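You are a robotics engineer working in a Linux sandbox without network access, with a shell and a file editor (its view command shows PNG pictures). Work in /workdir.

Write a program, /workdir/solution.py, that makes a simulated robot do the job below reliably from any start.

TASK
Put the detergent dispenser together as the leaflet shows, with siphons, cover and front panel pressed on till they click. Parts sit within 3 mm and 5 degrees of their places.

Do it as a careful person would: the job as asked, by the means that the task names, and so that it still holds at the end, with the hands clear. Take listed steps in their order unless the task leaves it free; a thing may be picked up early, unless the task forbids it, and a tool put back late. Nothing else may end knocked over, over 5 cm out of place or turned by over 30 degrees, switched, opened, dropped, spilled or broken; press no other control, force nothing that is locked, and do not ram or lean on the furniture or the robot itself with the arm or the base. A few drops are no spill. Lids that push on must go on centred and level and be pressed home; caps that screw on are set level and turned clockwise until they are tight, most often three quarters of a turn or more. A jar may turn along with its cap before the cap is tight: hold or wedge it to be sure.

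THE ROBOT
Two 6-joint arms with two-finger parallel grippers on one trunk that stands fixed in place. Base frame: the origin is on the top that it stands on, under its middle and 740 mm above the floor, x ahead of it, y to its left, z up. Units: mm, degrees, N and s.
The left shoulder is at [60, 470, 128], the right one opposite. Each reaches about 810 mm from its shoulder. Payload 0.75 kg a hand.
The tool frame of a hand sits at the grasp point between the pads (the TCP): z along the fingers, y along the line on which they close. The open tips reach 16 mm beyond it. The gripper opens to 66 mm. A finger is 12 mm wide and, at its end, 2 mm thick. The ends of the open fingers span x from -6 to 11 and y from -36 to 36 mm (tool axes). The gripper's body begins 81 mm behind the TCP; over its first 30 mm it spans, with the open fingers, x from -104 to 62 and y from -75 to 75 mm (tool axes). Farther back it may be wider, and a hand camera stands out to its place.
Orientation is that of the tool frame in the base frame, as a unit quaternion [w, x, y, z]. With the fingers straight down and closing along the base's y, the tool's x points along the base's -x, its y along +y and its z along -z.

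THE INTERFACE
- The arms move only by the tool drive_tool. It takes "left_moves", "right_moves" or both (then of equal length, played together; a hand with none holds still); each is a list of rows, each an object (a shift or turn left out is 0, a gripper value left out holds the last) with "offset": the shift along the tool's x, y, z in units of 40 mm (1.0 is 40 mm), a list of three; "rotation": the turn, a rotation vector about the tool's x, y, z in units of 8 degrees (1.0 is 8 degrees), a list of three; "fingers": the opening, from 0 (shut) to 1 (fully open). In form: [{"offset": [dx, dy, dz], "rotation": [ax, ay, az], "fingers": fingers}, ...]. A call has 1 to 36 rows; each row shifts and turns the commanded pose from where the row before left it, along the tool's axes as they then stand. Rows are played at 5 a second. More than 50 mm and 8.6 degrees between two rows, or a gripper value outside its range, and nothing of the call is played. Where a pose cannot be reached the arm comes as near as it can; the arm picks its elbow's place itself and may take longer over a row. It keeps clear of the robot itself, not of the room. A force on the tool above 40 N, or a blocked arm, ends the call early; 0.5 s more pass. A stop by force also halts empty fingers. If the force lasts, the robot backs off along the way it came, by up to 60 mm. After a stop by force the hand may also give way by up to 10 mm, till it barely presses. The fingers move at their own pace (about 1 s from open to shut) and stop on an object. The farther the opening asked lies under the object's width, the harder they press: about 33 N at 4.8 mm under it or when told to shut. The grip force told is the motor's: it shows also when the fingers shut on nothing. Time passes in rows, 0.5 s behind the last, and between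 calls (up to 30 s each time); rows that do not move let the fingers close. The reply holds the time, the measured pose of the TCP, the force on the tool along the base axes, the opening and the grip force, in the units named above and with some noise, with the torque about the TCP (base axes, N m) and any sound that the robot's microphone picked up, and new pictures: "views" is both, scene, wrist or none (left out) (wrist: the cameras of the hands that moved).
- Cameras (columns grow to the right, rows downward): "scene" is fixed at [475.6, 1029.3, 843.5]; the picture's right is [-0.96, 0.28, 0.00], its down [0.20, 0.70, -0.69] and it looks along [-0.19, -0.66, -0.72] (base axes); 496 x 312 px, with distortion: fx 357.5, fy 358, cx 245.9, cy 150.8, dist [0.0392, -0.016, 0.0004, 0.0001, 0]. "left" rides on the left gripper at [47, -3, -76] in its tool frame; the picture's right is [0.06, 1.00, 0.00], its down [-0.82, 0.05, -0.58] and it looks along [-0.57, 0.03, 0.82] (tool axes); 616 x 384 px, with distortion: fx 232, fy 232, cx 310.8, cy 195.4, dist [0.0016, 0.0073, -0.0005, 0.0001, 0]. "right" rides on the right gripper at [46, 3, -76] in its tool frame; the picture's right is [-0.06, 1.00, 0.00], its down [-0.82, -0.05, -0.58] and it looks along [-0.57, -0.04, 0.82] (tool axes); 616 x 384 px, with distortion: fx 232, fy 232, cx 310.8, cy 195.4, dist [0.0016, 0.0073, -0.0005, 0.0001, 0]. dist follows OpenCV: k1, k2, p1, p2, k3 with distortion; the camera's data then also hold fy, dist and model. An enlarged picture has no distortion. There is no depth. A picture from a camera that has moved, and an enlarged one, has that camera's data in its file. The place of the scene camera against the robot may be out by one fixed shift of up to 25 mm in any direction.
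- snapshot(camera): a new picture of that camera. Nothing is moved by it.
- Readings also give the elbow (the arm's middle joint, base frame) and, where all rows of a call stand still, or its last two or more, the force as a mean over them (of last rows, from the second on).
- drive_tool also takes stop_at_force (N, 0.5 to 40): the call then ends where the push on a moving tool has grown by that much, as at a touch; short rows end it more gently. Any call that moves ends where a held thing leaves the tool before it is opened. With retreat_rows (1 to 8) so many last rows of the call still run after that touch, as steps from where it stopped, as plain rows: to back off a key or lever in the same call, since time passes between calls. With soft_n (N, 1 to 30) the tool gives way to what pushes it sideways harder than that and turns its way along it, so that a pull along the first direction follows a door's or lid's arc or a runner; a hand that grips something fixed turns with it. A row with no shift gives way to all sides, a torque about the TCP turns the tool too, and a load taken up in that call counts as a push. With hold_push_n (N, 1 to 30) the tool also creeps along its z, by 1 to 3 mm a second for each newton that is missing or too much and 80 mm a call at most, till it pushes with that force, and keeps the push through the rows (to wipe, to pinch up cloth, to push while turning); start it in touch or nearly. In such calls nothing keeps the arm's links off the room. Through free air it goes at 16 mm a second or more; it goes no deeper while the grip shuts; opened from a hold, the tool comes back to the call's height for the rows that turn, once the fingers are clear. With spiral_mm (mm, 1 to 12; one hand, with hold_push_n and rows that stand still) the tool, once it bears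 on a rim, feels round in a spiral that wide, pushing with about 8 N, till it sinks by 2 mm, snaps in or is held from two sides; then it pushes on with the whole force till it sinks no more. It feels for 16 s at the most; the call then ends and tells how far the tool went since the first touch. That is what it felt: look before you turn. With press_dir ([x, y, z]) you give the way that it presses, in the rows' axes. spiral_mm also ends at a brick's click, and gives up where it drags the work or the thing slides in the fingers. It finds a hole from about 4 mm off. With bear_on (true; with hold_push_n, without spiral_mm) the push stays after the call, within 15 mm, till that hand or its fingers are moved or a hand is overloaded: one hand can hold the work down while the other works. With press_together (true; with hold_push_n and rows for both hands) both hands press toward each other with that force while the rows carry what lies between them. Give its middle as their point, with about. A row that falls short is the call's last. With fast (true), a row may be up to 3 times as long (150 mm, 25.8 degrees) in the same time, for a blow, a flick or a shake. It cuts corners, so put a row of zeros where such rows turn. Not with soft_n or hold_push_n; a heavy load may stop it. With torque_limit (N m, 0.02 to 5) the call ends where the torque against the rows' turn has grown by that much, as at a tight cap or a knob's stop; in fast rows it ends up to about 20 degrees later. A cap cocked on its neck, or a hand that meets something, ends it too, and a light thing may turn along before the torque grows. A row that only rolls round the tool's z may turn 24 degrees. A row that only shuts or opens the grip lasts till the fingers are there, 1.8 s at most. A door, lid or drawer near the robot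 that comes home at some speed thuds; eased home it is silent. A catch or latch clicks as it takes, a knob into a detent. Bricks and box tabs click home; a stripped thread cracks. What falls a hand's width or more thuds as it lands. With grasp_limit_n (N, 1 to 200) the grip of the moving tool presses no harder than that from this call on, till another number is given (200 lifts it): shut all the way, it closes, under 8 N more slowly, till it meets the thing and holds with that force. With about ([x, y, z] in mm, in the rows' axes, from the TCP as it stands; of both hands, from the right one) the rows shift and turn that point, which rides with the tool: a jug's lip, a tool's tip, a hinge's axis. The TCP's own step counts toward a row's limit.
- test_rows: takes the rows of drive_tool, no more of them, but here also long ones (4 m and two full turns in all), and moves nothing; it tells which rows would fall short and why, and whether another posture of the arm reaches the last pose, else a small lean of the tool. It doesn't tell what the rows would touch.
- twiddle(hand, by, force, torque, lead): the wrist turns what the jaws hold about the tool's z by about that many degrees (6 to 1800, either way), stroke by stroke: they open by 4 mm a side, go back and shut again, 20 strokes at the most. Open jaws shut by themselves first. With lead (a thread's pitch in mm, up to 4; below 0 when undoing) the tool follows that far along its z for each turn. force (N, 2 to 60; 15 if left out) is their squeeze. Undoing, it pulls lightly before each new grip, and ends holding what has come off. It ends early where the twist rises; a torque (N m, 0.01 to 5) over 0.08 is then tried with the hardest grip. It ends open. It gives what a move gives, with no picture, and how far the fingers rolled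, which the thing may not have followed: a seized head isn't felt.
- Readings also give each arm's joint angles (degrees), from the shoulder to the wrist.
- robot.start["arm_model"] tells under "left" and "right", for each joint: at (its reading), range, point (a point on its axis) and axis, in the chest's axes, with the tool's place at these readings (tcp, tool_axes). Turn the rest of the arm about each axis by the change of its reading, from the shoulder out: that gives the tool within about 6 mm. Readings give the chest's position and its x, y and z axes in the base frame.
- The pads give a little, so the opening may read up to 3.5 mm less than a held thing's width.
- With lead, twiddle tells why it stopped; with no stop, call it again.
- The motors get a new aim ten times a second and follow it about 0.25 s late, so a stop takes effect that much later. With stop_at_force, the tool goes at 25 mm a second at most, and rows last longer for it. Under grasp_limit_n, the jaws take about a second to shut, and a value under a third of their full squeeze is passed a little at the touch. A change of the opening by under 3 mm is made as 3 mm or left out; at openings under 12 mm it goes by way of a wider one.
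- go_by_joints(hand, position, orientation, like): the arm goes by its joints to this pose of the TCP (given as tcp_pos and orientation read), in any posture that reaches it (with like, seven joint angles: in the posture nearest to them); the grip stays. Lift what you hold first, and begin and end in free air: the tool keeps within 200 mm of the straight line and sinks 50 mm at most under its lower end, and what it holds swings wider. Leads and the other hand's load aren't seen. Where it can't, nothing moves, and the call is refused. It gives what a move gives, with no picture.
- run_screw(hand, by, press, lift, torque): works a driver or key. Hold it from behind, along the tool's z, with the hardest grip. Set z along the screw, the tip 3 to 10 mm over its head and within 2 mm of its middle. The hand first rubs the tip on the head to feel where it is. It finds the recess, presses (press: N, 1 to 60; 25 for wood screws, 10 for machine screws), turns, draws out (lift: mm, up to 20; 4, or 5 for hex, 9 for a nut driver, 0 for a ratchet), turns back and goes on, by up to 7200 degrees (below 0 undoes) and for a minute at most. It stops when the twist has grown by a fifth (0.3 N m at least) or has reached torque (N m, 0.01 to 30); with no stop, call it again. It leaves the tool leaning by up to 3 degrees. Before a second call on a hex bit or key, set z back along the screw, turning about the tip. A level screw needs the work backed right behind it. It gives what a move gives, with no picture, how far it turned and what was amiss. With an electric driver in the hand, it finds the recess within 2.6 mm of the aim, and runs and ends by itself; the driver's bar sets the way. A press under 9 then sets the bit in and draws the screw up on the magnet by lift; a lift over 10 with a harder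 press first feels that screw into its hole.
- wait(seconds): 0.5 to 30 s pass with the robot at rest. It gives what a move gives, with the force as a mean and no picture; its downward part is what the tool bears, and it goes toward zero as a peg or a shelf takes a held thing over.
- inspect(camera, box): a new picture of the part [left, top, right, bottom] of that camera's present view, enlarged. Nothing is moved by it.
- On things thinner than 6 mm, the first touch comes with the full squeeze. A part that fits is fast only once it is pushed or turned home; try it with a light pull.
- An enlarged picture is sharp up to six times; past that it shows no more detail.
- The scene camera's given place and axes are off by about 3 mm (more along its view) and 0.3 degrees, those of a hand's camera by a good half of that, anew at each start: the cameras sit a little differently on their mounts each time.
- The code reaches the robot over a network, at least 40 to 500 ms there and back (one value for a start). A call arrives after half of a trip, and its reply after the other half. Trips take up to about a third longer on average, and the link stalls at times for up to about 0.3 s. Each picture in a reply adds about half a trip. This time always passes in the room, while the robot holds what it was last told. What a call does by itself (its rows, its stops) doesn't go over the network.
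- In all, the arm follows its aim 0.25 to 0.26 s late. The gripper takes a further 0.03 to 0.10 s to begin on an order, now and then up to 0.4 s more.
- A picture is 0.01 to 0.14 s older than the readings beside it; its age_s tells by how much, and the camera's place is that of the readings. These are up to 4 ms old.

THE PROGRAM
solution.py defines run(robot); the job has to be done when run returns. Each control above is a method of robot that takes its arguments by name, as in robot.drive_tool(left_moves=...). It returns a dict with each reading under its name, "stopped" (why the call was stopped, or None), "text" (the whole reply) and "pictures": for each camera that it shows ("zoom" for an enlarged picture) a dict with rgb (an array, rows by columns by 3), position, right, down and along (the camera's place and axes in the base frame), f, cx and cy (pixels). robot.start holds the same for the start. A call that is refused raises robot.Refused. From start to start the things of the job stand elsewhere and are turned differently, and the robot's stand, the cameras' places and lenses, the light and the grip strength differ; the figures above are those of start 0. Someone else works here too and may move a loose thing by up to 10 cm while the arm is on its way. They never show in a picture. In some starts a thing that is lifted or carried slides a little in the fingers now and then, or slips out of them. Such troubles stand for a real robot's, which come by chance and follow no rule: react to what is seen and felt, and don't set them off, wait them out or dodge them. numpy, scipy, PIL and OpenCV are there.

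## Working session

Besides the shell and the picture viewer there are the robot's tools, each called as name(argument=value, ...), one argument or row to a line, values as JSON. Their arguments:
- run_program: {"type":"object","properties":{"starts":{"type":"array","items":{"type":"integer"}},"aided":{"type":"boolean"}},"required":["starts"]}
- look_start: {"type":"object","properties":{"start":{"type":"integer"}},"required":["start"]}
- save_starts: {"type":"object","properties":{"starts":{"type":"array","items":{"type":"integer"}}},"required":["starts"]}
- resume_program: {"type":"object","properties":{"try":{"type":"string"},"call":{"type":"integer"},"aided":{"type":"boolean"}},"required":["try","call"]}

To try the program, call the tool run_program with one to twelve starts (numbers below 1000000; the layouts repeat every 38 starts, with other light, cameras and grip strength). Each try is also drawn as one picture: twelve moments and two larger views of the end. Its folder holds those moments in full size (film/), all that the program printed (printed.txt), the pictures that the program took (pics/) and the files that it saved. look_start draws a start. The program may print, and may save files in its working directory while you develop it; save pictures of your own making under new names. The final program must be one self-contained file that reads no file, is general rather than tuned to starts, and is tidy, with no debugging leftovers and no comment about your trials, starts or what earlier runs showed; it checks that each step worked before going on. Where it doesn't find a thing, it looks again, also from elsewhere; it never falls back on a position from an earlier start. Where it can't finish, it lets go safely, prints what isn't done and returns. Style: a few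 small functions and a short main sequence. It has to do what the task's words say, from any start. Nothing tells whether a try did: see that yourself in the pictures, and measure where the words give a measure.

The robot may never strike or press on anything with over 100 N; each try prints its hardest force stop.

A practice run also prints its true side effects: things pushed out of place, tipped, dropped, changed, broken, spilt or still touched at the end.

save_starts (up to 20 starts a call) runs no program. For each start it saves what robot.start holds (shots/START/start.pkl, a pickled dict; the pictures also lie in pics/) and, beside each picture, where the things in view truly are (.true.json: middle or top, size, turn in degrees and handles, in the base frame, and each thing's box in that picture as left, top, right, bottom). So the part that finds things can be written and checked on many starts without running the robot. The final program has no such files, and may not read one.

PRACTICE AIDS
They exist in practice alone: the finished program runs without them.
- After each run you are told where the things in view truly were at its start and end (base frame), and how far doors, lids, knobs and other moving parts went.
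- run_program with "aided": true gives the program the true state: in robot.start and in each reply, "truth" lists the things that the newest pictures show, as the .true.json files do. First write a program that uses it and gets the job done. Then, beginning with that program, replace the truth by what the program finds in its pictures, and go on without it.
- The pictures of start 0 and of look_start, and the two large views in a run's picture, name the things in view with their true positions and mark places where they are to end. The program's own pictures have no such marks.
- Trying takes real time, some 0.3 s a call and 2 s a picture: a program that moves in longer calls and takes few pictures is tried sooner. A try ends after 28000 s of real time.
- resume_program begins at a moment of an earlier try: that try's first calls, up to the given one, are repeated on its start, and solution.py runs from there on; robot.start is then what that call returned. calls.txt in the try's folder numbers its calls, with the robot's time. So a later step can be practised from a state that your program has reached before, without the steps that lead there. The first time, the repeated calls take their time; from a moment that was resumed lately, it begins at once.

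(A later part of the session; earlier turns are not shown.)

```bash
cd /workdir; cat src/c_track.py src/d_parts.py
```

```text
# ---------------------------------------------------------------- fitting shapes to the edges in pictures

def circle(radius, z):
    return [(radius * np.cos(a), radius * np.sin(a), z) for a in np.linspace(0, 2 * np.pi, 13)]


class Shape:
    """A solid made of boxes (x0, x1, y0, y1, z0, z1), with points along the edges that a camera can see.

    marks are further lines as point lists; tube is (radius, z0, z1) of a round body; rounding gives the radius
    of the edges; pale says that its upward faces look brighter than what lies beside them."""

    def __init__(self, boxes, marks=(), hidden=(), tube=None, rounding=lambda p, t: 0, pale=False, trim=0.0):
        self.boxes = np.array(list(boxes) + list(hidden), float).reshape(-1, 3, 2)
        self.tube, self.pale = tube, pale
        rows = [self.creases(box, trim) for box in self.boxes[:len(boxes)]] + [self.line(m) for m in marks]
        rows = np.vstack(rows + [np.zeros((0, 12))])
        self.points, self.tangents, self.faces = rows[:, :3], rows[:, 3:6], rows[:, 6:].reshape(-1, 2, 3)
        self.radii = np.array([rounding(p, t) for p, t in zip(self.points, self.tangents)], float)
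        self.corners = np.array([c for box in self.boxes for c in itertools.product(*box)])
        ends = self.corners if tube is None else np.vstack([circle(tube[0], z) for z in tube[1:]])
        self.hull = ends[ConvexHull(ends).vertices]

    @functools.cache
    def cloud(self, spacing):
        """Points all over the faces of the boxes."""
        faces = []
        for box, axis in itertools.product(self.boxes, range(3)):
            ticks = [box[k] if k == axis else np.linspace(*box[k], int(np.ptp(box[k]) / spacing) + 2) for k in range(3)]
            faces.append(np.stack(np.meshgrid(*ticks), -1).reshape(-1, 3))
        return np.unique(np.vstack(faces), axis=0)

    def contains(self, points, margin=0.0):
        p = points[:, None]
        return ((p > self.boxes[..., 0] - margin) & (p < self.boxes[..., 1] + margin)).all(2).any(1)

    def creases(self, box, trim):
        rows = []
        for a, i, j in itertools.product(range(3), (0, 1), (0, 1)):
            b, c = (a + 1) % 3, (a + 2) % 3
            u, v = np.eye(3)[b] * (2 * i - 1), np.eye(3)[c] * (2 * j - 1)
            length = box[a, 1] - box[a, 0] - 2 * trim
            n = int(max(0, np.ceil(length / 1.5)))
            p = np.zeros((n, 3))
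            p[:, a], p[:, b], p[:, c] = box[a, 0] + trim + (np.arange(n) + 0.5) * length / max(n, 1), box[b, i], box[c, j]
            free = ~np.any([self.contains(p + 0.1 * d) for d in (u + v, u - v, v - u)], axis=0)
            rows.append(np.c_[p, np.tile(np.r_[np.eye(3)[a], u, v], (n, 1))][free])
        return np.vstack(rows)

    @staticmethod
    def line(points):
        rows = []
        for a, b in zip(np.array(points[:-1], float), np.array(points[1:], float)):
            n = int(np.ceil(norm(b - a) / 1.5))
            rows += [np.r_[a + (b - a) * (k + 0.5) / n, unit(b - a), np.zeros(6)] for k in range(n)]
        return np.array(rows)

    def hides(self, eye, points):
        """Which of the points lie behind this solid as seen from eye (both in its own frame)."""
        ray = (points - eye).astype(np.float32)
        scale = 1 / np.where(np.abs(ray) < 1e-6, np.float32(1e-6), ray)
        near, far = np.float32(0), (1 - 0.05 / norm(ray, axis=1))[:, None]
        for k in range(3):
            a, b = (scale[:, k, None] * np.float32(self.boxes[:, k, s] + d - eye[k]) for s, d in ((0, 0.02), (1, -0.02)))
            near, far = np.maximum(near, np.minimum(a, b)), np.minimum(far, np.maximum(a, b))
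        return (near < far).any(1)

    def outline(self, eye):
        """Points, tangents and face normals of the edges that face eye."""
        if self.tube is None:
            keep = ~self.hides(eye, self.points)
            p, t, faces = self.points[keep], self.tangents[keep], self.faces[keep]
            corner, rim = faces.sum(1), unit(np.cross(t, eye - p))
            rim *= np.sign((rim * corner).sum(1, keepdims=True))
            both_seen = (np.einsum("nkc,nc->nk", faces, eye - p) > 0).all(1, keepdims=True)
            return p + self.radii[keep, None] * (np.where(both_seen, corner * 0.707, rim) - corner), t, faces
        r, z0, z1 = self.tube
        graze = np.arccos(min(1, r / max(r, np.hypot(eye[0], eye[1]))))
        toward = np.arctan2(eye[1], eye[0])
        rows = [self.line([(r * np.cos(a), r * np.sin(a), z) for z in (z0 + 1, z1 - 2)]) for a in (toward - graze, toward + graze)]
        ring = np.linspace(-np.pi, np.pi, 48, endpoint=False)
        for z, radius, face_seen in ((z0, r, eye[2] < z0), (z1 - 0.45, r - 0.45, eye[2] > z1)):
            a = toward + ring[(np.abs(ring) > graze) == face_seen]
            rows.append(np.c_[radius * np.cos(a), radius * np.sin(a), z + 0 * a, -np.sin(a), np.cos(a), np.zeros((len(a), 7))])
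        rows = np.vstack(rows)
        return rows[:, :3], rows[:, 3:6], rows[:, 6:].reshape(-1, 2, 3)


class View:
    """One picture without distortion and its camera's pose (z along the view); blind lists bodies that block it."""

    def __init__(self, picture, camera, blind=()):
        self.rgb = rgb = picture["rgb"]
        self.f, self.centre, self.camera = picture["f"], np.array([picture["cx"], picture["cy"]]), camera
        r, g, b = cv2.split(cv2.GaussianBlur(rgb.astype(np.float32), (0, 0), 0.6))
        grey = (r + g + b) / 3
        self.planes = cv2.merge([20 * np.sqrt(grey + 8), 70 * (r - b) / (grey + 25), 70 * (g - (r + b) / 2) / (grey + 25)])
        self.free = np.zeros(rgb.shape[:2], np.uint8)
        self.free[3:-3, 3:-3] = 1
        for hull in blind:
            outline = cv2.convexHull(np.round(self.project(hull)).astype(np.int32))
            cv2.fillConvexPoly(self.free, outline, 0)
            cv2.polylines(self.free, [outline], True, 0, 5)

    def project(self, points):
        p = apply(inv(self.camera), points)
        return self.centre + self.f * p[..., :2] / np.maximum(p[..., 2:], 1)

    def at_height(self, px, z):
        """Where the rays through these pixels meet a level plane."""
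        px = np.atleast_2d(px)
        rays = np.c_[(px - self.centre) / self.f, np.ones(len(px))] @ self.camera[:3, :3].T
        return self.camera[:3, 3] + rays * (z - self.camera[2, 3]) / np.minimum(rays[:, 2:], -0.05)

    def shows(self, px):
        h, w = self.free.shape
        return self.free[np.clip(px[..., 1], 0, h - 1).astype(int), np.clip(px[..., 0], 0, w - 1).astype(int)] > 0

    def frames(self, points):
        px = self.project(points)
        return np.all((px > 0) & (px < self.free.shape[::-1]))

    def read(self, image, px):
        px = px.astype(np.float32)
        return cv2.remap(image, px[..., 0], px[..., 1], cv2.INTER_LINEAR, borderMode=cv2.BORDER_REPLICATE)

    def visible_edges(self, shape, T, others, limit):
        """World points and tangents of a shape's edges in this view, and toward which side they brighten."""
        eye = self.camera[:3, 3]
        p, t, faces = shape.outline(apply(inv(T), eye))
        p, t, faces = apply(T, p), t @ T[:3, :3].T, faces @ T[:3, :3].T
        px = self.project(p)
        length = norm(self.project(p + 1.5 * t) - px, axis=1)
        keep = self.shows(px) & ((p - eye) @ self.camera[:3, 2] > 20) & (length > 0.3 * self.f / norm(p - eye, axis=1))
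        keep &= (np.arange(len(p)) * 0.618034) % 1 < min(1, limit / max(1, keep.sum())) * np.minimum(1, length / 2)
        for other, place in others:
            keep[keep] = ~other.hides(apply(inv(place), eye), apply(inv(place), p[keep]))
        p, t, faces = p[keep], t[keep], faces[keep]
        lit = shape.pale & (faces[..., 2] > 0.85) & (np.einsum("nkc,nc->nk", faces, eye - p) > 0)
        return p, t, -(lit[..., None] * faces[:, ::-1]).sum(1)

    def measure(self, p, t, bright, reach):
        """The strongest steps in the picture across each edge point: normals, offsets (pixels) and strengths."""
        px = self.project(p)
        along = unit(self.project(p + 0.1 * t) - px)
        normal = along[:, ::-1] * [1, -1]
        line = px[:, None] + np.arange(-reach - 2, reach + 3)[:, None] * normal[:, None]
        taps = [self.read(self.planes, line + k * along[:, None]) for k in (-2, 0, 2)]
        slope = np.gradient(sum(taps) / 3, axis=1)
        power = norm(slope, axis=2)
        a, b, c = power[:, :-2], power[:, 1:-1], power[:, 2:]
        offset = np.arange(-reach - 1, reach + 2) + 0.5 * (a - c) / np.minimum(a - 2 * b + c, -1e-6)
        skew = norm(taps[2] - taps[0], axis=2)[:, 1:-1] / 4
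        strength = (b >= a) * (b > c) * b ** 2 / (b ** 2 + 9 * skew ** 2 + 12) * (0.75 + 0.25 * b / (b + 12))
        side = np.sign(((self.project(p + 0.1 * bright) - px) * normal).sum(1))
        strength *= np.where(side[:, None] * slope[:, 1:-1, 0] < -0.3 * b, 0.3, 1) * self.shows(line[:, 1:-1])
        best = np.argsort(-strength, axis=1)[:, :3 if reach < 6 else 7]
        return normal, np.take_along_axis(offset, best, 1), np.take_along_axis(strength, best, 1)

    def sensitivity(self, p, normal, pivot):
        """Pixels that each point moves along its normal per mm and per degree about the pivot."""
        c = apply(inv(self.camera), p)
        g = np.c_[normal, -(normal * c[:, :2]).sum(1) / c[:, 2]] * self.f / c[:, 2:] @ self.camera[:3, :3].T
        return np.c_[g, np.radians(np.cross(p - pivot, g))]


def best_step(J, offset, strength, spread, bias, starts):
    """The step that brings most edge points onto steps in the pictures, from several random beginnings."""
    prior = inv(spread @ spread.T)
    step = np.random.default_rng(0).normal(size=(starts, 6)) @ spread.T * np.linspace(0, 1.2, starts)[:, None] ** 0.5
    wide = np.sqrt(((J @ spread) ** 2).sum(1))[:, None, None] * (0.3 if starts > 1 else 0)
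    JJ = (J[:, :, None] * J[:, None]).reshape(-1, 36)
    for share in (1, 1, 0.7, 0.5, 0.35, 0.25, 0.15, 0.1, 0, 0, 0):
        sigma = np.maximum(1.0, wide * share)
        miss = offset[:, None] - (J @ step.T)[..., None]
        like = strength[:, None] * np.exp(-0.5 * (miss / sigma) ** 2)
        total = like.sum(2) + 0.15
        weight, pull = (x.sum(2) / total / (2 + sigma[..., 0] ** 2) for x in (like, like * miss))
        H = (weight.T @ JJ).reshape(-1, 6, 6) + prior
        score = like.max(2).sum(0) - 1.5 * ((step + bias) @ prior * (step + bias)).sum(1)
        step = step + np.linalg.solve(H, (pull.T @ J - (step + bias) @ prior)[..., None])[..., 0]
    k = np.argmax(score)
    return step[k], like[:, k].max(1), inv(H[k])


class Fit:
    """Moves a group of shapes, as one body, onto the edges in the views.

    spread is how far the body may be off (6 numbers or a 6 x 6 factor). The result is its pose, the share of
    its visible edges that were found (match), how many points were seen, and the remaining doubt."""

    def __init__(self, views, group, guess, spread, others=(), starts=40):
        spread = np.diag(spread) if np.ndim(spread) == 1 else spread
        self.pose, self.match, self.seen, self.covariance = guess, 0.0, 0, spread @ spread.T
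        for search, limit in ((1, 350), (0.3, 350), (0, 700), (0, 700)):
            J, offset, strength = self.collect(views, group, others, spread * search, limit)
            if len(J) < 12:
                break
            step, like, self.covariance = best_step(J, offset, strength, spread, between(guess, self.pose),
                                                    int(1 + starts * search))
            self.pose, self.match, self.seen = nudged(self.pose, step), float(like.mean()), len(like)
        self.doubt = np.sqrt(np.diag(self.covariance))

    def collect(self, views, group, others, spread, limit):
        placed = [(shape, self.pose @ T) for shape, T in group]
        rows = [(np.zeros((0, 6)), np.zeros((0, 7)), np.zeros((0, 7)))]
        for view, (k, (shape, T)) in itertools.product(views, enumerate(placed)):
            p, t, bright = view.visible_edges(shape, T, placed[:k] + placed[k + 1:] + list(others), limit)
            if len(p):
                sway = max(norm(view.sensitivity(p, np.tile(n, (len(p), 1)), self.pose[:3, 3]) @ spread, axis=1).mean()
                           for n in np.eye(2))
                normal, *found = view.measure(p, t, bright, int(min(3 + 2.5 * sway, 120)))
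                rows.append((view.sensitivity(p, normal, self.pose[:3, 3]),
                             *(np.pad(x, ((0, 0), (0, 7 - x.shape[1]))) for x in found)))
        return (np.vstack(x) for x in zip(*rows))


# ---------------------------------------------------------------- the things of the job
# The work frame has its origin on the table under the tray's middle; x points to the inserts, y to the back wall.

DECK, FLOOR, RIM = 11.4, 15.4, 63.3  # heights of the board's top and of the tray's floor and rim
X, Y, Z = np.eye(3)


def mirrored(boxes, axis):
    """The boxes together with their mirror images."""
    boxes = np.array(boxes, float).reshape(-1, 3, 2)
    images = boxes.copy()
    images[:, axis] = -boxes[:, axis, ::-1]
    return list(np.vstack([boxes, images]).reshape(-1, 6))


def moved(boxes, x, y):
    return [np.add(box, (x, x, y, y, 0, 0)) for box in boxes]


def rectangle(x0, x1, y0, y1, z):
    return [(x0, y0, z), (x1, y0, z), (x1, y1, z), (x0, y1, z), (x0, y0, z)]


TRAY = Shape(
    mirrored([(82.4, 85.2, -100, 100, DECK, RIM), (84, 89.5, -89.3, 100, 49, 51.5)], 0)
    + mirrored([(-85.2, 85.2, 97.3, 100, DECK, RIM)], 1) + [(-85.2, 85.2, -100, 100, DECK, FLOOR)]
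    + moved(mirrored(mirrored([(2, 5, 91.3, 99, 14, 51)], 0), 1), 8, 0) + mirrored([(-84, -76.5, 2, 5, 14, 51)], 1)
    + mirrored([(28.2, 64, 15.3, 18.2, 14, 25.3), (28.2, 64, 71.8, 74.7, 14, 25.3)], 1)
    + mirrored(moved(mirrored([(5.5, 10, -112.5, -99, 23.5, 45.3)], 0) + [(-10, 10, -112.5, -109.9, 23.5, 45.3)], 55, 0), 0),
    marks=[rectangle(18.1, 73.9, y - 7.9, y + 7.9, FLOOR + 0.2) for y in (-45, 45)], pale=True)
BOARD = Shape(
    [(-350, 350, -174.5, 124.5, 0, 11)] + mirrored([(85.3, 94, -30, 30, 5, 18)], 0) + mirrored([(-30, 30, 100.2, 109, 5, 18)], 1)
    + moved(mirrored([(2, 9, -25, 25, 5, 23)], 0), -155.5, -5)
    + moved(mirrored(mirrored([(2, 9, 58.2, 82.2, 5, 23)], 0), 1), -225.5, -5))
DIVIDER = Shape([(-96.7, 96.7, -1.55, 1.55, 0, 48)] + mirrored([(2, 5.1, -7.5, 7.5, 3, 36)], 0), pale=True)
BAFFLE = Shape([(-43.7, 43.7, -1.5, 1.5, 0, 38), (-13.9, 13.9, -1.5, 1.5, 30, 54)], pale=True)
INSERT = Shape(
    mirrored([(32.2, 34.9, -25.9, 25.9, 0, 40)], 0) + mirrored([(-34.9, 34.9, 23.2, 25.9, 0, 40)], 1) + [(-34.9, 34.9, -25.9, 25.9, 0, 2.5)],
    marks=[circle(2.8, 30)], pale=True, trim=4, rounding=lambda p, t: 0 if norm(p[:2]) < 10 else 4 if p[2] < 1 or t[2] else 1.1)
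SIPHON = Shape([], hidden=[(-7, 7, -7, 7, 0, 35)], tube=(8, 0, 35))
COVER = Shape(
    mirrored([(23.9, 39.2, -100.1, 100.1, 5, 7.4)], 0) + mirrored([(-39.2, 39.2, 66, 100.1, 5, 7.4)], 1)
    + [(-39.2, 39.2, -44.2, 44.2, 5, 7.4), (-19.8, 19.8, -5.8, 5.8, 6, 25)], hidden=[(-20, 20, -40, 40, 0, 6)], pale=True)
PANEL = Shape(
    [(-95.1, 95.1, -15.6, 0, 0, 72)] + mirrored([(47.1, 63, -1, 12.8, 34.1, 44), (50, 60.1, 4.6, 10.7, 19, 35)], 0),
    pale=True, rounding=lambda p, t: 1.2 * (p[1] < 0.1))

FINGER = np.array([(16, 6, 0, 2), (-31, 21, 3, 24), (-50, 30, 5, 26), (-72, 21, 5, 26)], float)  # z, half width, inside, outside
HAND = Shape([(-28, 28, -75, 75, -100, -73), (28, 64, -12, 8, -89, -68), (-106, -58, -29, 29, -142, -96), (-38, 30, -35, 35, -230, -86)])


def pinches(point, closing, approach, width, room, tilts=(0,), gap=7.0, cost=0.0):
    """Grips on a point, tilted about the closing line, whose tips go at most room beyond it: (pose, width, opening, cost)."""
    grips = []
    for tilt, side in itertools.product(tilts, (1, -1)):
        z, y, a = turn(closing, tilt)[:3, :3] @ approach, side * closing, np.radians(tilt)
        tip = point + z * (room - 6 * abs(np.sin(a))) / np.cos(a)
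        grips.append((pose(tip - 16 * z, np.c_[np.cross(y, z), y, z]), width, min(FULLY_OPEN, width + 2 * gap), cost))
    return grips


class Part:
    """A loose part. Its own frame is upright as it goes in, from entry mm above its goal.

    turns are the yaws that look the same; rests are the ways in which it may be put down, lies the further ways
    in which it may be found; it may be let go drop mm above its goal; push is where it is pressed till it clicks."""

    def __init__(self, name, shape, colour, goal, entry, grips, turns=(0, 180), rests=(), lies=(), drop=0, push=None, holder=None):
        self.name, self.shape, self.colour, self.goal, self.entry = name, shape, colour, goal, entry
        self.turns, self.rests, self.drop, self.push, self.holder = [turn("z", a) for a in turns], rests, drop, push, holder
        self.grips, self.widths, self.openings, self.costs = map(np.array, zip(*[(S @ T, *more) for S in self.turns for T, *more in grips]))
        self.lies, self.middle = [*rests, *lies], shape.boxes.min(0)[:, 0] / 2 + shape.boxes.max(0)[:, 1] / 2
        self.pose, self.moved, self.clicked, self.done = None, False, False, False

    def resting(self, T):
        """T raised or lowered so that the part stands on the board."""
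        return shift(0, 0, DECK - apply(T, self.shape.corners)[:, 2].min()) @ T

    def alike(self, A, B):
        near = norm(apply(A, self.middle) - apply(B, self.middle)) < 8
        return near and any(norm(between(A @ S, B)[3:]) < 20 for S in self.turns)

    def miss(self, T):
        """The step from the goal to this pose."""
        step = min((between(self.goal @ S, T) for S in self.turns), key=lambda step: norm(step[3:]))
        return step * (1, 1, 1, 1, 1, self.shape.tube is None)


def leaflet():
    """The parts in the order in which they go in."""
    flips = (0, 20, -20, 37, -37, 45, -45, 53, -53)
    upright, lying = np.eye(4), turn("x", 90)
    parts = [
        Part("long divider", DIVIDER, "pale", shift(8, 0, FLOOR) @ turn("z", 90), 55,
             pinches((18, 0, 41), Y, -Z, 3, 10) + pinches((0, 4.5, 26), X, -Y, 10, 2.3, flips, cost=2),
             rests=[lying], lies=[turn("x", 60), turn("x", 35), upright], drop=20, holder=shift(-225.5, -5, DECK) @ turn("z", 90)),
        Part("liquid baffle", BAFFLE, "teal", shift(-38, 0, FLOOR), 55,
             pinches((0, 0, 47), Y, -Z, 3, 10), lies=[lying, upright], holder=shift(-155.5, -5, DECK) @ turn("z", 90))]
    places = (("bleach", "yellow", 45), ("softener", "blue", -45))
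    parts += [Part(name + " insert", INSERT, colour, shift(46, y, FLOOR), 55,
                   pinches((0, 0, 33), Y, -Z, 52, 9) + pinches((0, 24.6, 33), Y, -Z, 2.5, 9, gap=6, cost=2), rests=[upright])
              for name, colour, y in places]
    parts += [Part(name + " siphon", SIPHON, colour, shift(46, y, FLOOR + 4), 34,
                   pinches((0, 0, 29), Y, -Z, 16, 7, gap=6) + pinches((0, 0, 25), X, -Y, 16, 6, flips, gap=6, cost=1),
                   turns=range(0, 360, 30), rests=[upright, lying], push=(0, 0, 35))
              for name, colour, y in places]
    return parts + [
        Part("cover", COVER, "pale", shift(46, 0, RIM - 5), 14,
             pinches((0, 0, 18), Y, -Z, 12, 7), rests=[upright], push=(0, 0, 25)),
        Part("front panel", PANEL, "pale", shift(0, -114, DECK), 44,
             pinches((0, -7.8, 63), Y, -Z, 15.6, 10, gap=5)
             + [g for x in (55, -55) for g in pinches((x, 6.4, 39), X, -Y, 16, 5.4, flips, cost=2)],
             turns=(0,), rests=[upright, lying], lies=[turn("x", -90)], push=(0, -7.8, 72))]
```

```bash
cd /workdir; cat src/e_plan.py src/f_see.py
```

```text
# ---------------------------------------------------------------- planning

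CELL, ORIGIN, CELLS = 1.5, np.array([-640.0, -620.0]), (760, 900)
HOVER = 50.0  # how far back from a grip the hand stops to look


@functools.cache
def finger_points(opening):
    """Points round both fingers, denser toward the tips."""
    points = []
    for z in (16, 12, 8, 3, -3, -10, -18, -26, -34, -42, -50):
        half, inside, outside = (np.interp(-z, -FINGER[:, 0], FINGER[:, k]) for k in (1, 2, 3))
        for x, y in itertools.product(np.linspace(-half, half, int(half / 2.6) + 2), (inside, outside)):
            points += [(x, y + opening / 2, z), (x, -y - opening / 2, z)]
    return np.array(points)


class Terrain:
    """A map of the heights of everything that stands about."""

    def __init__(self, things, arm):
        x, y = np.meshgrid(*(ORIGIN[k] + CELL * np.arange(CELLS[1 - k]) for k in (0, 1)))
        heights = np.clip((y - 135) * 1.4, 0, 290) * (np.abs(x) < 290)  # the leaflet leans away behind the board
        trunk = apply(arm.base, -SHOULDERS["left"])
        for (a, b, _), radius, top in ((trunk, 45, 900), (trunk, 95, 40), (arm.base[:3, 3], 75, 260), (arm.base[:3, 3], 160, 40)):
            heights = np.maximum(heights, top * (np.hypot(x - a, y - b) < radius))
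        for shape, T in things:
            points = apply(T, shape.cloud(1.4))
            np.maximum.at(heights, self.cells(points), points[:, 2])
        self.near, self.wide = (cv2.dilate(heights, cv2.getStructuringElement(cv2.MORPH_ELLIPSE, (n, n))) for n in (3, 15))

    @staticmethod
    def cells(points):
        return tuple(np.clip(np.rint((points[..., k] - ORIGIN[k]) / CELL), 0, CELLS[1 - k] - 1).astype(int) for k in (1, 0))

    def gap(self, poses, points, wide=True):
        """For each pose, the least height of these points over the map."""
        gaps = [np.zeros(0)]
        for k in range(0, len(poses), 500):
            p = points @ poses[k:k + 500, :3, :3].transpose(0, 2, 1) + poses[k:k + 500, None, :3, 3]
            gaps.append((p[..., 2] - (self.wide if wide else self.near)[self.cells(p)]).min(1))
        return np.concatenate(gaps)

    def grip_costs(self, arm, part, places):
        """How awkward each grip is with the part at each of these places; inf where it can't be done."""
        tools = np.asarray(places)[:, None] @ part.grips
        back = tools @ shift(0, 0, -HOVER)
        freedom = np.min([arm.freedom(T) for T in (tools, back, shift(0, 0, 75) @ tools)], axis=0)
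        costs = np.where((freedom > 2) & (tools[..., 2, 2] < -0.45), 8 / np.maximum(freedom, 2), np.inf)
        costs += 2 * (1 + tools[..., 2, 2]) + 3 * np.abs(tools[..., 2, 1]) + norm(tools[..., :2, 3] - arm.base[:2, 3], axis=-1) / 400
        body = np.min([self.gap(T[np.isfinite(costs)], HAND.cloud(16)) for T in (tools, back)], axis=0)
        costs[np.isfinite(costs)] += np.where(body > 4, 8 / np.maximum(body, 4), np.inf)
        for opening in np.unique(part.openings):
            chosen = np.isfinite(costs) & (part.openings == opening)
            points = np.vstack([finger_points(opening), finger_points(opening - 8)[:40]])
            tips = np.min([self.gap(tools[chosen] @ shift(0, 0, -d), points, wide=False) for d in (0, 12, 28)], axis=0)
            costs[chosen] += np.where(tips > 0.3, 0.5 * (self.gap(tools[chosen], points) < 0.3), np.inf)
        return costs + part.costs / 2

    def spots(self, part):
        """Free places on the board where the part can be put down."""
        turns = [part.resting(turn("z", a) @ rest @ shift(*-part.shape.corners.mean(0))) for rest in part.rests for a in range(0, 360, 30)]
        places = np.array([shift(x, y, 0) @ T for x in range(-300, 301, 50) for y in (-140, -95, -50, 0, 50) for T in turns]).reshape(-1, 4, 4)
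        corners = part.shape.corners @ places[:, :3, :3].transpose(0, 2, 1) + places[:, None, :3, 3]
        places = places[(np.abs(corners[..., :2] - (0, -25)) < (342, 142)).all((1, 2))]
        return places[self.gap(places, part.shape.cloud(10)) > -0.2]

    def plan(self, arm, part, grip=None):
        """The next move: which grip to take, where to put the part, and whether that is its goal.

        A part that can't go straight in is first turned or stood up at free spots."""
        raises = np.repeat([0, part.drop], len(part.turns))
        places = np.array([shift(0, 0, h) @ part.goal @ S for h, S in zip(raises, part.turns * 2)])
        costs = self.grip_costs(arm, part, places) + (raises[:, None] > 0)
        now = self.grip_costs(arm, part, [part.pose])[0] if grip is None else np.where(np.arange(len(part.grips)) == grip, 0, np.inf)
        if (now + costs).min() > 12:
            spots = self.spots(part)
            there, to_go = self.grip_costs(arm, part, spots), costs.min(0)
            for _ in range(3):
                via = there + (there + to_go).min(1, keepdims=True, initial=np.inf) + 3
                to_go = np.minimum(to_go, via.min(0, initial=np.inf))
            places, costs = np.vstack([places, spots]), np.vstack([costs, via])
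        place, grip = np.unravel_index(np.argmin(now + costs), costs.shape)
        if not np.isfinite(now[grip] + costs[place, grip]):
            raise Trouble(f"the {part.name} lies where it can't be gripped")
        return grip, places[place], place < len(raises)

    def route(self, arm, target, load):
        """Joint angles that lead to the target: straight up, across and straight down, as low as is clear."""
        points = np.vstack([HAND.cloud(16), finger_points(round(arm.width))[::3], load])
        ends, best = np.array([arm.tool, target]), None
        for lifts in sorted(itertools.product((0, 25, 50, 80, 120, 170), repeat=2), key=sum):
            up, down = (np.array([shift(0, 0, h) @ T for h in np.linspace(0, lift, lift // 15 + 1)]) for T, lift in zip(ends, lifts))
            if min(arm.freedom(up[1:]).min(initial=1), arm.freedom(down).min()) >= 0:
                a, b = arm.joints(up[-1]), arm.joints(down[-1])
                across = np.linspace(a, b, int(np.abs(a - b).max() / 2.5) + 2)
                gap = self.gap(np.array([arm.base @ forward(q + arm.zero) for q in across]), points).min()
                if best is None or gap > best[0]:
                    best = gap, [*arm.joints(up[1:]), *arm.joints(down[::-1])]
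                if gap > 22:
                    break
        if best is None or best[0] < 3:
            raise Trouble("there is no clear way for the hand")
        return best[1]

    def viewpoints(self, arm, point, distance):
        """Tool poses from which the camera sees the point past the fingers, the most convenient first."""
        aims = [turn("z", 90) @ DOWN @ turn("y", off) @ shift(*-arm.mount[:3, 3]) for off in (13, 24)]
        leans = [(0, 0)] + [(lean, way) for lean in (12, 24, 36) for way in range(0, 360, 45)]
        tools = np.array([shift(*point) @ turn("z", way) @ turn("x", lean) @ turn("z", spin - way) @ shift(0, 0, distance) @ aim
                          for lean, way in leans for spin in range(0, 360, 45) for aim in aims])
        tools = tools[(arm.freedom(tools) > 6) & (self.gap(tools, np.vstack([HAND.cloud(16), finger_points(FULLY_OPEN)])) > 35)]
        steepness = unit((tools @ arm.mount)[:, :3, 3] - point)[:, 2]
        return tools[np.argsort(np.degrees(np.arccos(steepness.clip(0, 1))) + 0.1 * np.abs(arm.joints(tools) - arm.q).sum(1))]


# ---------------------------------------------------------------- seeing

def finger_hulls(arm):
    """The corners of the convex pieces of an arm's fingers, a little generous."""
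    return [apply(arm.tool, [(x * (half + 2), side * (arm.width / 2 + y), z + 1) for z, half, inside, outside in FINGER[k:k + 2]
                             for x in (1, -1) for y in (inside - 0.7, outside + 1.5)]) for k in range(3) for side in (1, -1)]


def colour_mask(view, colour, balance=True):
    """The pixels of a colour; the board serves as a grey card."""
    rgb, grey = cv2.GaussianBlur(view.rgb, (0, 0), 0.8), np.full(3, 90.0)
    px = view.project([(x, y, DECK) for x in range(-340, 341, 8) for y in range(-170, 121, 8) if abs(x) > 110 or y < -125])
    if balance and view.shows(px).sum() > 60:
        grey = np.percentile(view.read(rgb, px[view.shows(px)][None])[0], 35, axis=0) + 1
    hue, saturation, value = cv2.split(cv2.cvtColor(np.clip(rgb * (grey.mean() / grey), 0, 255).astype(np.uint8), cv2.COLOR_RGB2HSV))
    if colour == "pale":
        mask = (saturation < 45) & (value > 1.3 * grey.mean() + 8)
    else:
        low, high, least = {"yellow": (16, 34, 160), "teal": (70, 96, 80), "blue": (98, 122, 95)}[colour]
        mask = (hue >= low) & (hue <= high) & (saturation > least) & (value > 25)
    return mask.astype(np.uint8) * view.free


def outline_in(view, points):
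    return cv2.convexHull(view.project(points).astype(np.float32))


def centroid(polygon):
    m = cv2.moments(polygon)
    return np.array([m["m10"], m["m01"]]) / m["m00"] if m["m00"] > 0 else polygon[0, 0]


def blobs(mask, least=25):
    """The convex outlines of a mask's patches."""
    contours = cv2.findContours(mask, cv2.RETR_EXTERNAL, cv2.CHAIN_APPROX_SIMPLE)[0]
    return [cv2.convexHull(c).astype(np.float32) for c in contours if cv2.contourArea(c) > least]


def tray_guesses(view):
    """Where the tray would be if a blue and a yellow patch were its labels, the likeliest first."""
    def labels(colour):
        flat = [view.at_height(blob[:, 0], FLOOR)[:, :2].astype(np.float32) for blob in blobs(colour_mask(view, colour, balance=False))]
        sizes = [norm(np.log((np.sort(cv2.minAreaRect(p)[1]) + 1) / (16, 56))) for p in flat]
        return [(size, centroid(p[:, None])) for size, p in zip(sizes, flat) if size < 0.8]
    pairs = [(s + t + 3 * abs(np.log(norm(b - a) / 90 + 1e-3)), a, b) for s, a in labels("blue") for t, b in labels("yellow")]
    return [shift(*(a + b) / 2, 0) @ turn("z", heading(b - a) - 90) @ shift(-46, 0, 0)
            for odd, a, b in sorted(pairs, key=lambda pair: pair[0])[:3] if odd < 2]


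def patches(view, colour, known):
    """Outlines of the patches of a colour on and round the board, apart from the tray and these placed parts."""
    mask = colour_mask(view, colour)
    labels = [rectangle(16, 76, y - 10, y + 10, FLOOR) for y in (-45, 45)]
    for points in [apply(T, shape.corners) for shape, T in known] + ([TRAY.corners] if colour == "pale" else labels):
        cv2.fillConvexPoly(mask, outline_in(view, points).astype(np.int32), 0)
    mask = cv2.morphologyEx(mask, cv2.MORPH_OPEN, np.ones((3, 3), np.uint8))
    table = [(x, y, DECK) for x in (-520, 520) for y in (-300, 150)]
    return [blob for blob in blobs(mask) if cv2.pointPolygonTest(outline_in(view, table), centroid(blob).tolist(), False) > 0]


def part_guesses(view, blob, part, count=5):
    """Poses in which the part would have about this outline, the likeliest first."""
    rng, angles = np.random.default_rng(0), np.radians(np.arange(0, 360, 10))
    ways, basis = np.array([np.cos(angles), np.sin(angles)]), np.c_[np.cos(angles), np.sin(angles)]
    tilts = Rotation.from_rotvec(rng.normal(size=(9000, 3)) * (1, 1, 0) * rng.choice((0, 4, 25), (9000, 1)), degrees=True)
    lies = np.array(part.lies)[rng.integers(len(part.lies), size=9000), :3, :3]
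    axes = (Rotation.from_euler("z", rng.uniform(0, 360, 9000), degrees=True) * tilts).as_matrix() @ lies
    corners = (part.shape.hull - part.middle) @ axes.transpose(0, 2, 1)
    lifts = rng.choice((0, 0, 0, 5, 12, 25, 45), 9000)
    places = view.at_height(np.tile(centroid(blob), (9000, 1)), (DECK + lifts - corners[..., 2].min(1))[:, None])
    outline = (blob[:, 0] @ ways).max(0)
    for _ in range(2):
        gaps = outline - (view.project(places[:, None] + corners) @ ways).max(1)
        steps = gaps @ basis / 18
        places = view.at_height(view.project(places) + steps, places[:, 2:])
    misfit = (gaps - steps @ basis.T).std(1) + np.abs(gaps.mean(1))
    misfit = misfit * norm(places - view.camera[:3, 3], axis=1) / view.f + tilts.magnitude() * 2 + lifts / 25
    chosen = []
    for k in np.argsort(misfit)[:300]:
        T = pose(places[k], axes[k]) @ shift(*-part.middle)
        if misfit[k] < 2 + 0.045 * np.ptp(part.shape.corners) and len(chosen) < count and not any(part.alike(T, other) for other in chosen):
            chosen.append(T)
    return chosen


def fit_part(views, part, guess, spread, others):
    """Fits a part about its own middle; spread is given in the axes of the work frame or as a 6 x 6 factor."""
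    middle = shift(*part.middle)
    fit = Fit(views, [(part.shape, inv(middle))], guess @ middle, spread, others)
    fit.pose = fit.pose @ inv(middle)
    fit.score = fit.match - 1.2 / np.sqrt(fit.seen + 1)
    return fit


def turned_spread(T, spread):
    """A spread given along the axes of T, as a factor in the work frame."""
    return np.kron(np.eye(2), T[:3, :3]) @ np.diag(spread)


class Sight:
    """What is known of the scene, and the ways of looking at it."""

    def __init__(self, robot):
        self.arm, self.observer, self.parts = Arm(robot, "left"), Arm(robot, "right"), leaflet()
        self.carried, self.hold, self.tried = None, np.eye(4), set()

    def things(self, but=None, fixed=False):
        return [(TRAY, np.eye(4)), (BOARD, np.eye(4))] + [
            (p.shape, p.pose) for p in self.parts if p is not but and p.pose is not None and p is not self.carried and (p.done or not fixed)]

    def terrain(self, but=None):
        return Terrain(self.things(but), self.arm)

    def travel(self, target):
        load = np.zeros((0, 3)) if self.carried is None else apply(self.hold, self.carried.shape.cloud(10))
        if not self.arm.follow(self.terrain().route(self.arm, target, load)):
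            raise Trouble("the arm was stopped on its way")

    def view(self, arm, points=None, margin=10):
        picture = arm.picture(points, margin)
        blind = finger_hulls(arm)
        if arm is self.observer and norm(self.arm.tool[:2, 3]) < 250:
            blind += finger_hulls(self.arm) + list(apply(self.arm.tool, HAND.corners).reshape(-1, 8, 3))
        return View(picture, arm.camera(), blind)

    def locate(self, arm, views, starts=40):
        """Corrects the arm's own place and its views by the tray and board, if they show; returns whether they did."""
        camera, H = arm.camera(), arm.sway()
        others = [(p.shape, self.arm.tool @ self.hold if p is self.carried else p.pose) for p in self.parts if p.pose is not None and not p.done]
        fit = Fit(views, [(shape, inv(camera) @ T) for shape, T in self.things(fixed=True)], camera,
                  np.linalg.cholesky(H @ arm.doubt @ H.T), others, starts)
        if fit.seen < 100 or fit.match < 0.38:
            return False
        arm.learn(camera @ inv(fit.pose) @ camera, fit.covariance / fit.match ** 4)
        for view in views:
            view.camera = arm.camera()
        return True

    def find_tray(self):
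        """Looks over the table until the tray is found; from then on the arms work in the tray's frame."""
        arm, observer = self.arm, self.observer
        for bearing, height in ((-45, 400), (-10, 400), (-80, 400), (-45, 330), (25, 400), (-28, 330), (-62, 330)):
            camera = shift(*SHOULDERS["left"][:2], height) @ turn("z", bearing) @ shift(245, 0, 0) @ turn("y", -10) @ DOWN
            arm.follow([arm.joints(camera @ shift(*-arm.mount[:3, 3]))])
            view, base = self.view(arm), arm.base
            for tray in tray_guesses(view):
                arm.base = inv(tray) @ base
                view.camera = arm.camera()
                if self.locate(arm, [view], starts=150):
                    observer.base = arm.base @ inv(base) @ observer.base
                    return
            arm.base = base
        raise Trouble("the tray was not found")

    def post_observer(self):
        """Sets the right hand's camera where it sees the tray from the side."""
        arm = self.observer
        for x, y, z in ((500, 120, 330), (470, 105, 300), (520, 170, 360), (480, 200, 300)):
            tool = shift(x, y, z) @ turn("z", heading((-x, -y))) @ turn("y", -42) @ DOWN @ shift(*-arm.mount[:3, 3])
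            if arm.freedom(tool) > 0:
                arm.follow([arm.joints(shift(0, 0, max(0, 330 - arm.tool[2, 3])) @ arm.tool), arm.joints(tool)])
                if self.locate(arm, [self.view(arm, TRAY.corners, 70)], starts=200):
                    return
        raise Trouble("the right hand's camera does not find the tray")

    def candidates(self, part, guesses, views):
        """Fits a part from each guess, in an enlarged picture that shows it whole; the pictures gather in views."""
        for T in guesses:
            corners = apply(T, part.shape.corners)
            near = [view for view in views[1:] if view.frames(corners) and np.ptp(view.project(corners), axis=0).max() > 130]
            if views[0].shows(views[0].project(apply(T, part.shape.cloud(10)))).mean() < 0.75:
                continue
            if not near:
                views.append(self.view(self.arm, corners, 14))
            fit = fit_part((near or views)[-1:], part, T, np.array([6, 6, 5, 6, 6, 4.0]), self.things(but=part))
            if fit.score > 0.33 and apply(fit.pose, part.shape.corners)[:, 2].min() > -8:
                yield fit, part

    def scan(self, parts, area, worth):
        """Looks at as much of an area as it can from one place, and returns fits of these parts there.

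        worth tells for each point of the area how much a look at it counts; it is lowered where it was seen."""
        arm = self.arm
        arm.grip(FULLY_OPEN)
        tools, here = self.terrain().viewpoints(arm, area.mean(0), 400), View(arm.lens, arm.camera(), finger_hulls(arm))
        seen = np.array([here.shows(here.project(apply(arm.tool @ inv(T), area))) for T in tools])
        best = np.argmax(seen @ worth / worth.sum() - np.linspace(0, 0.2, len(tools)) - [tuple(T[:3, 3]) in self.tried for T in tools])
        worth *= np.where(seen[best], 0.3, 1)
        self.tried.add(tuple(tools[best][:3, 3]))
        self.travel(tools[best])
        self.locate(arm, [self.view(arm)])
        views, fits = [self.view(arm, area, 25)], []
        for part in parts:
            guesses = [T for T in (part.holder, part.goal if part.moved else None) if T is not None]
            guesses += [T for blob in patches(views[0], part.colour, self.things()[2:]) for T in part_guesses(views[0], blob, part)]
            fits += self.candidates(part, guesses, views)
        return fits

    def search(self, *points):
        """Looks for the parts whose place is unknown: round these points first, then all over."""
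        grid = np.array([(x, y, DECK) for x in range(-135, 136, 15) for y in range(-165, 166, 15)], float)
        halves = [(grid + (x, -20, 0), np.ones(len(grid))) for x in (235, -235)]
        near = [[(0.7 * grid + (x, y, 0.3 * DECK), np.ones(len(grid)))] for x, y, _ in points]
        for areas in near * 2 + [halves, [(grid, np.ones(len(grid)))]] * 3:
            missing = [part for part in self.parts if part.pose is None]
            if not missing:
                return
            for fit, part in sorted((f for area in areas for f in self.scan(missing, *area)), key=lambda f: -f[0].score):
                inside = apply(fit.pose, part.middle)[None]
                if part.pose is None and not any(p.shape.contains(apply(inv(p.pose), inside), 5)[0] for p in self.parts
                                                 if p.pose is not None and p.colour == part.colour):
                    part.pose = fit.pose
```

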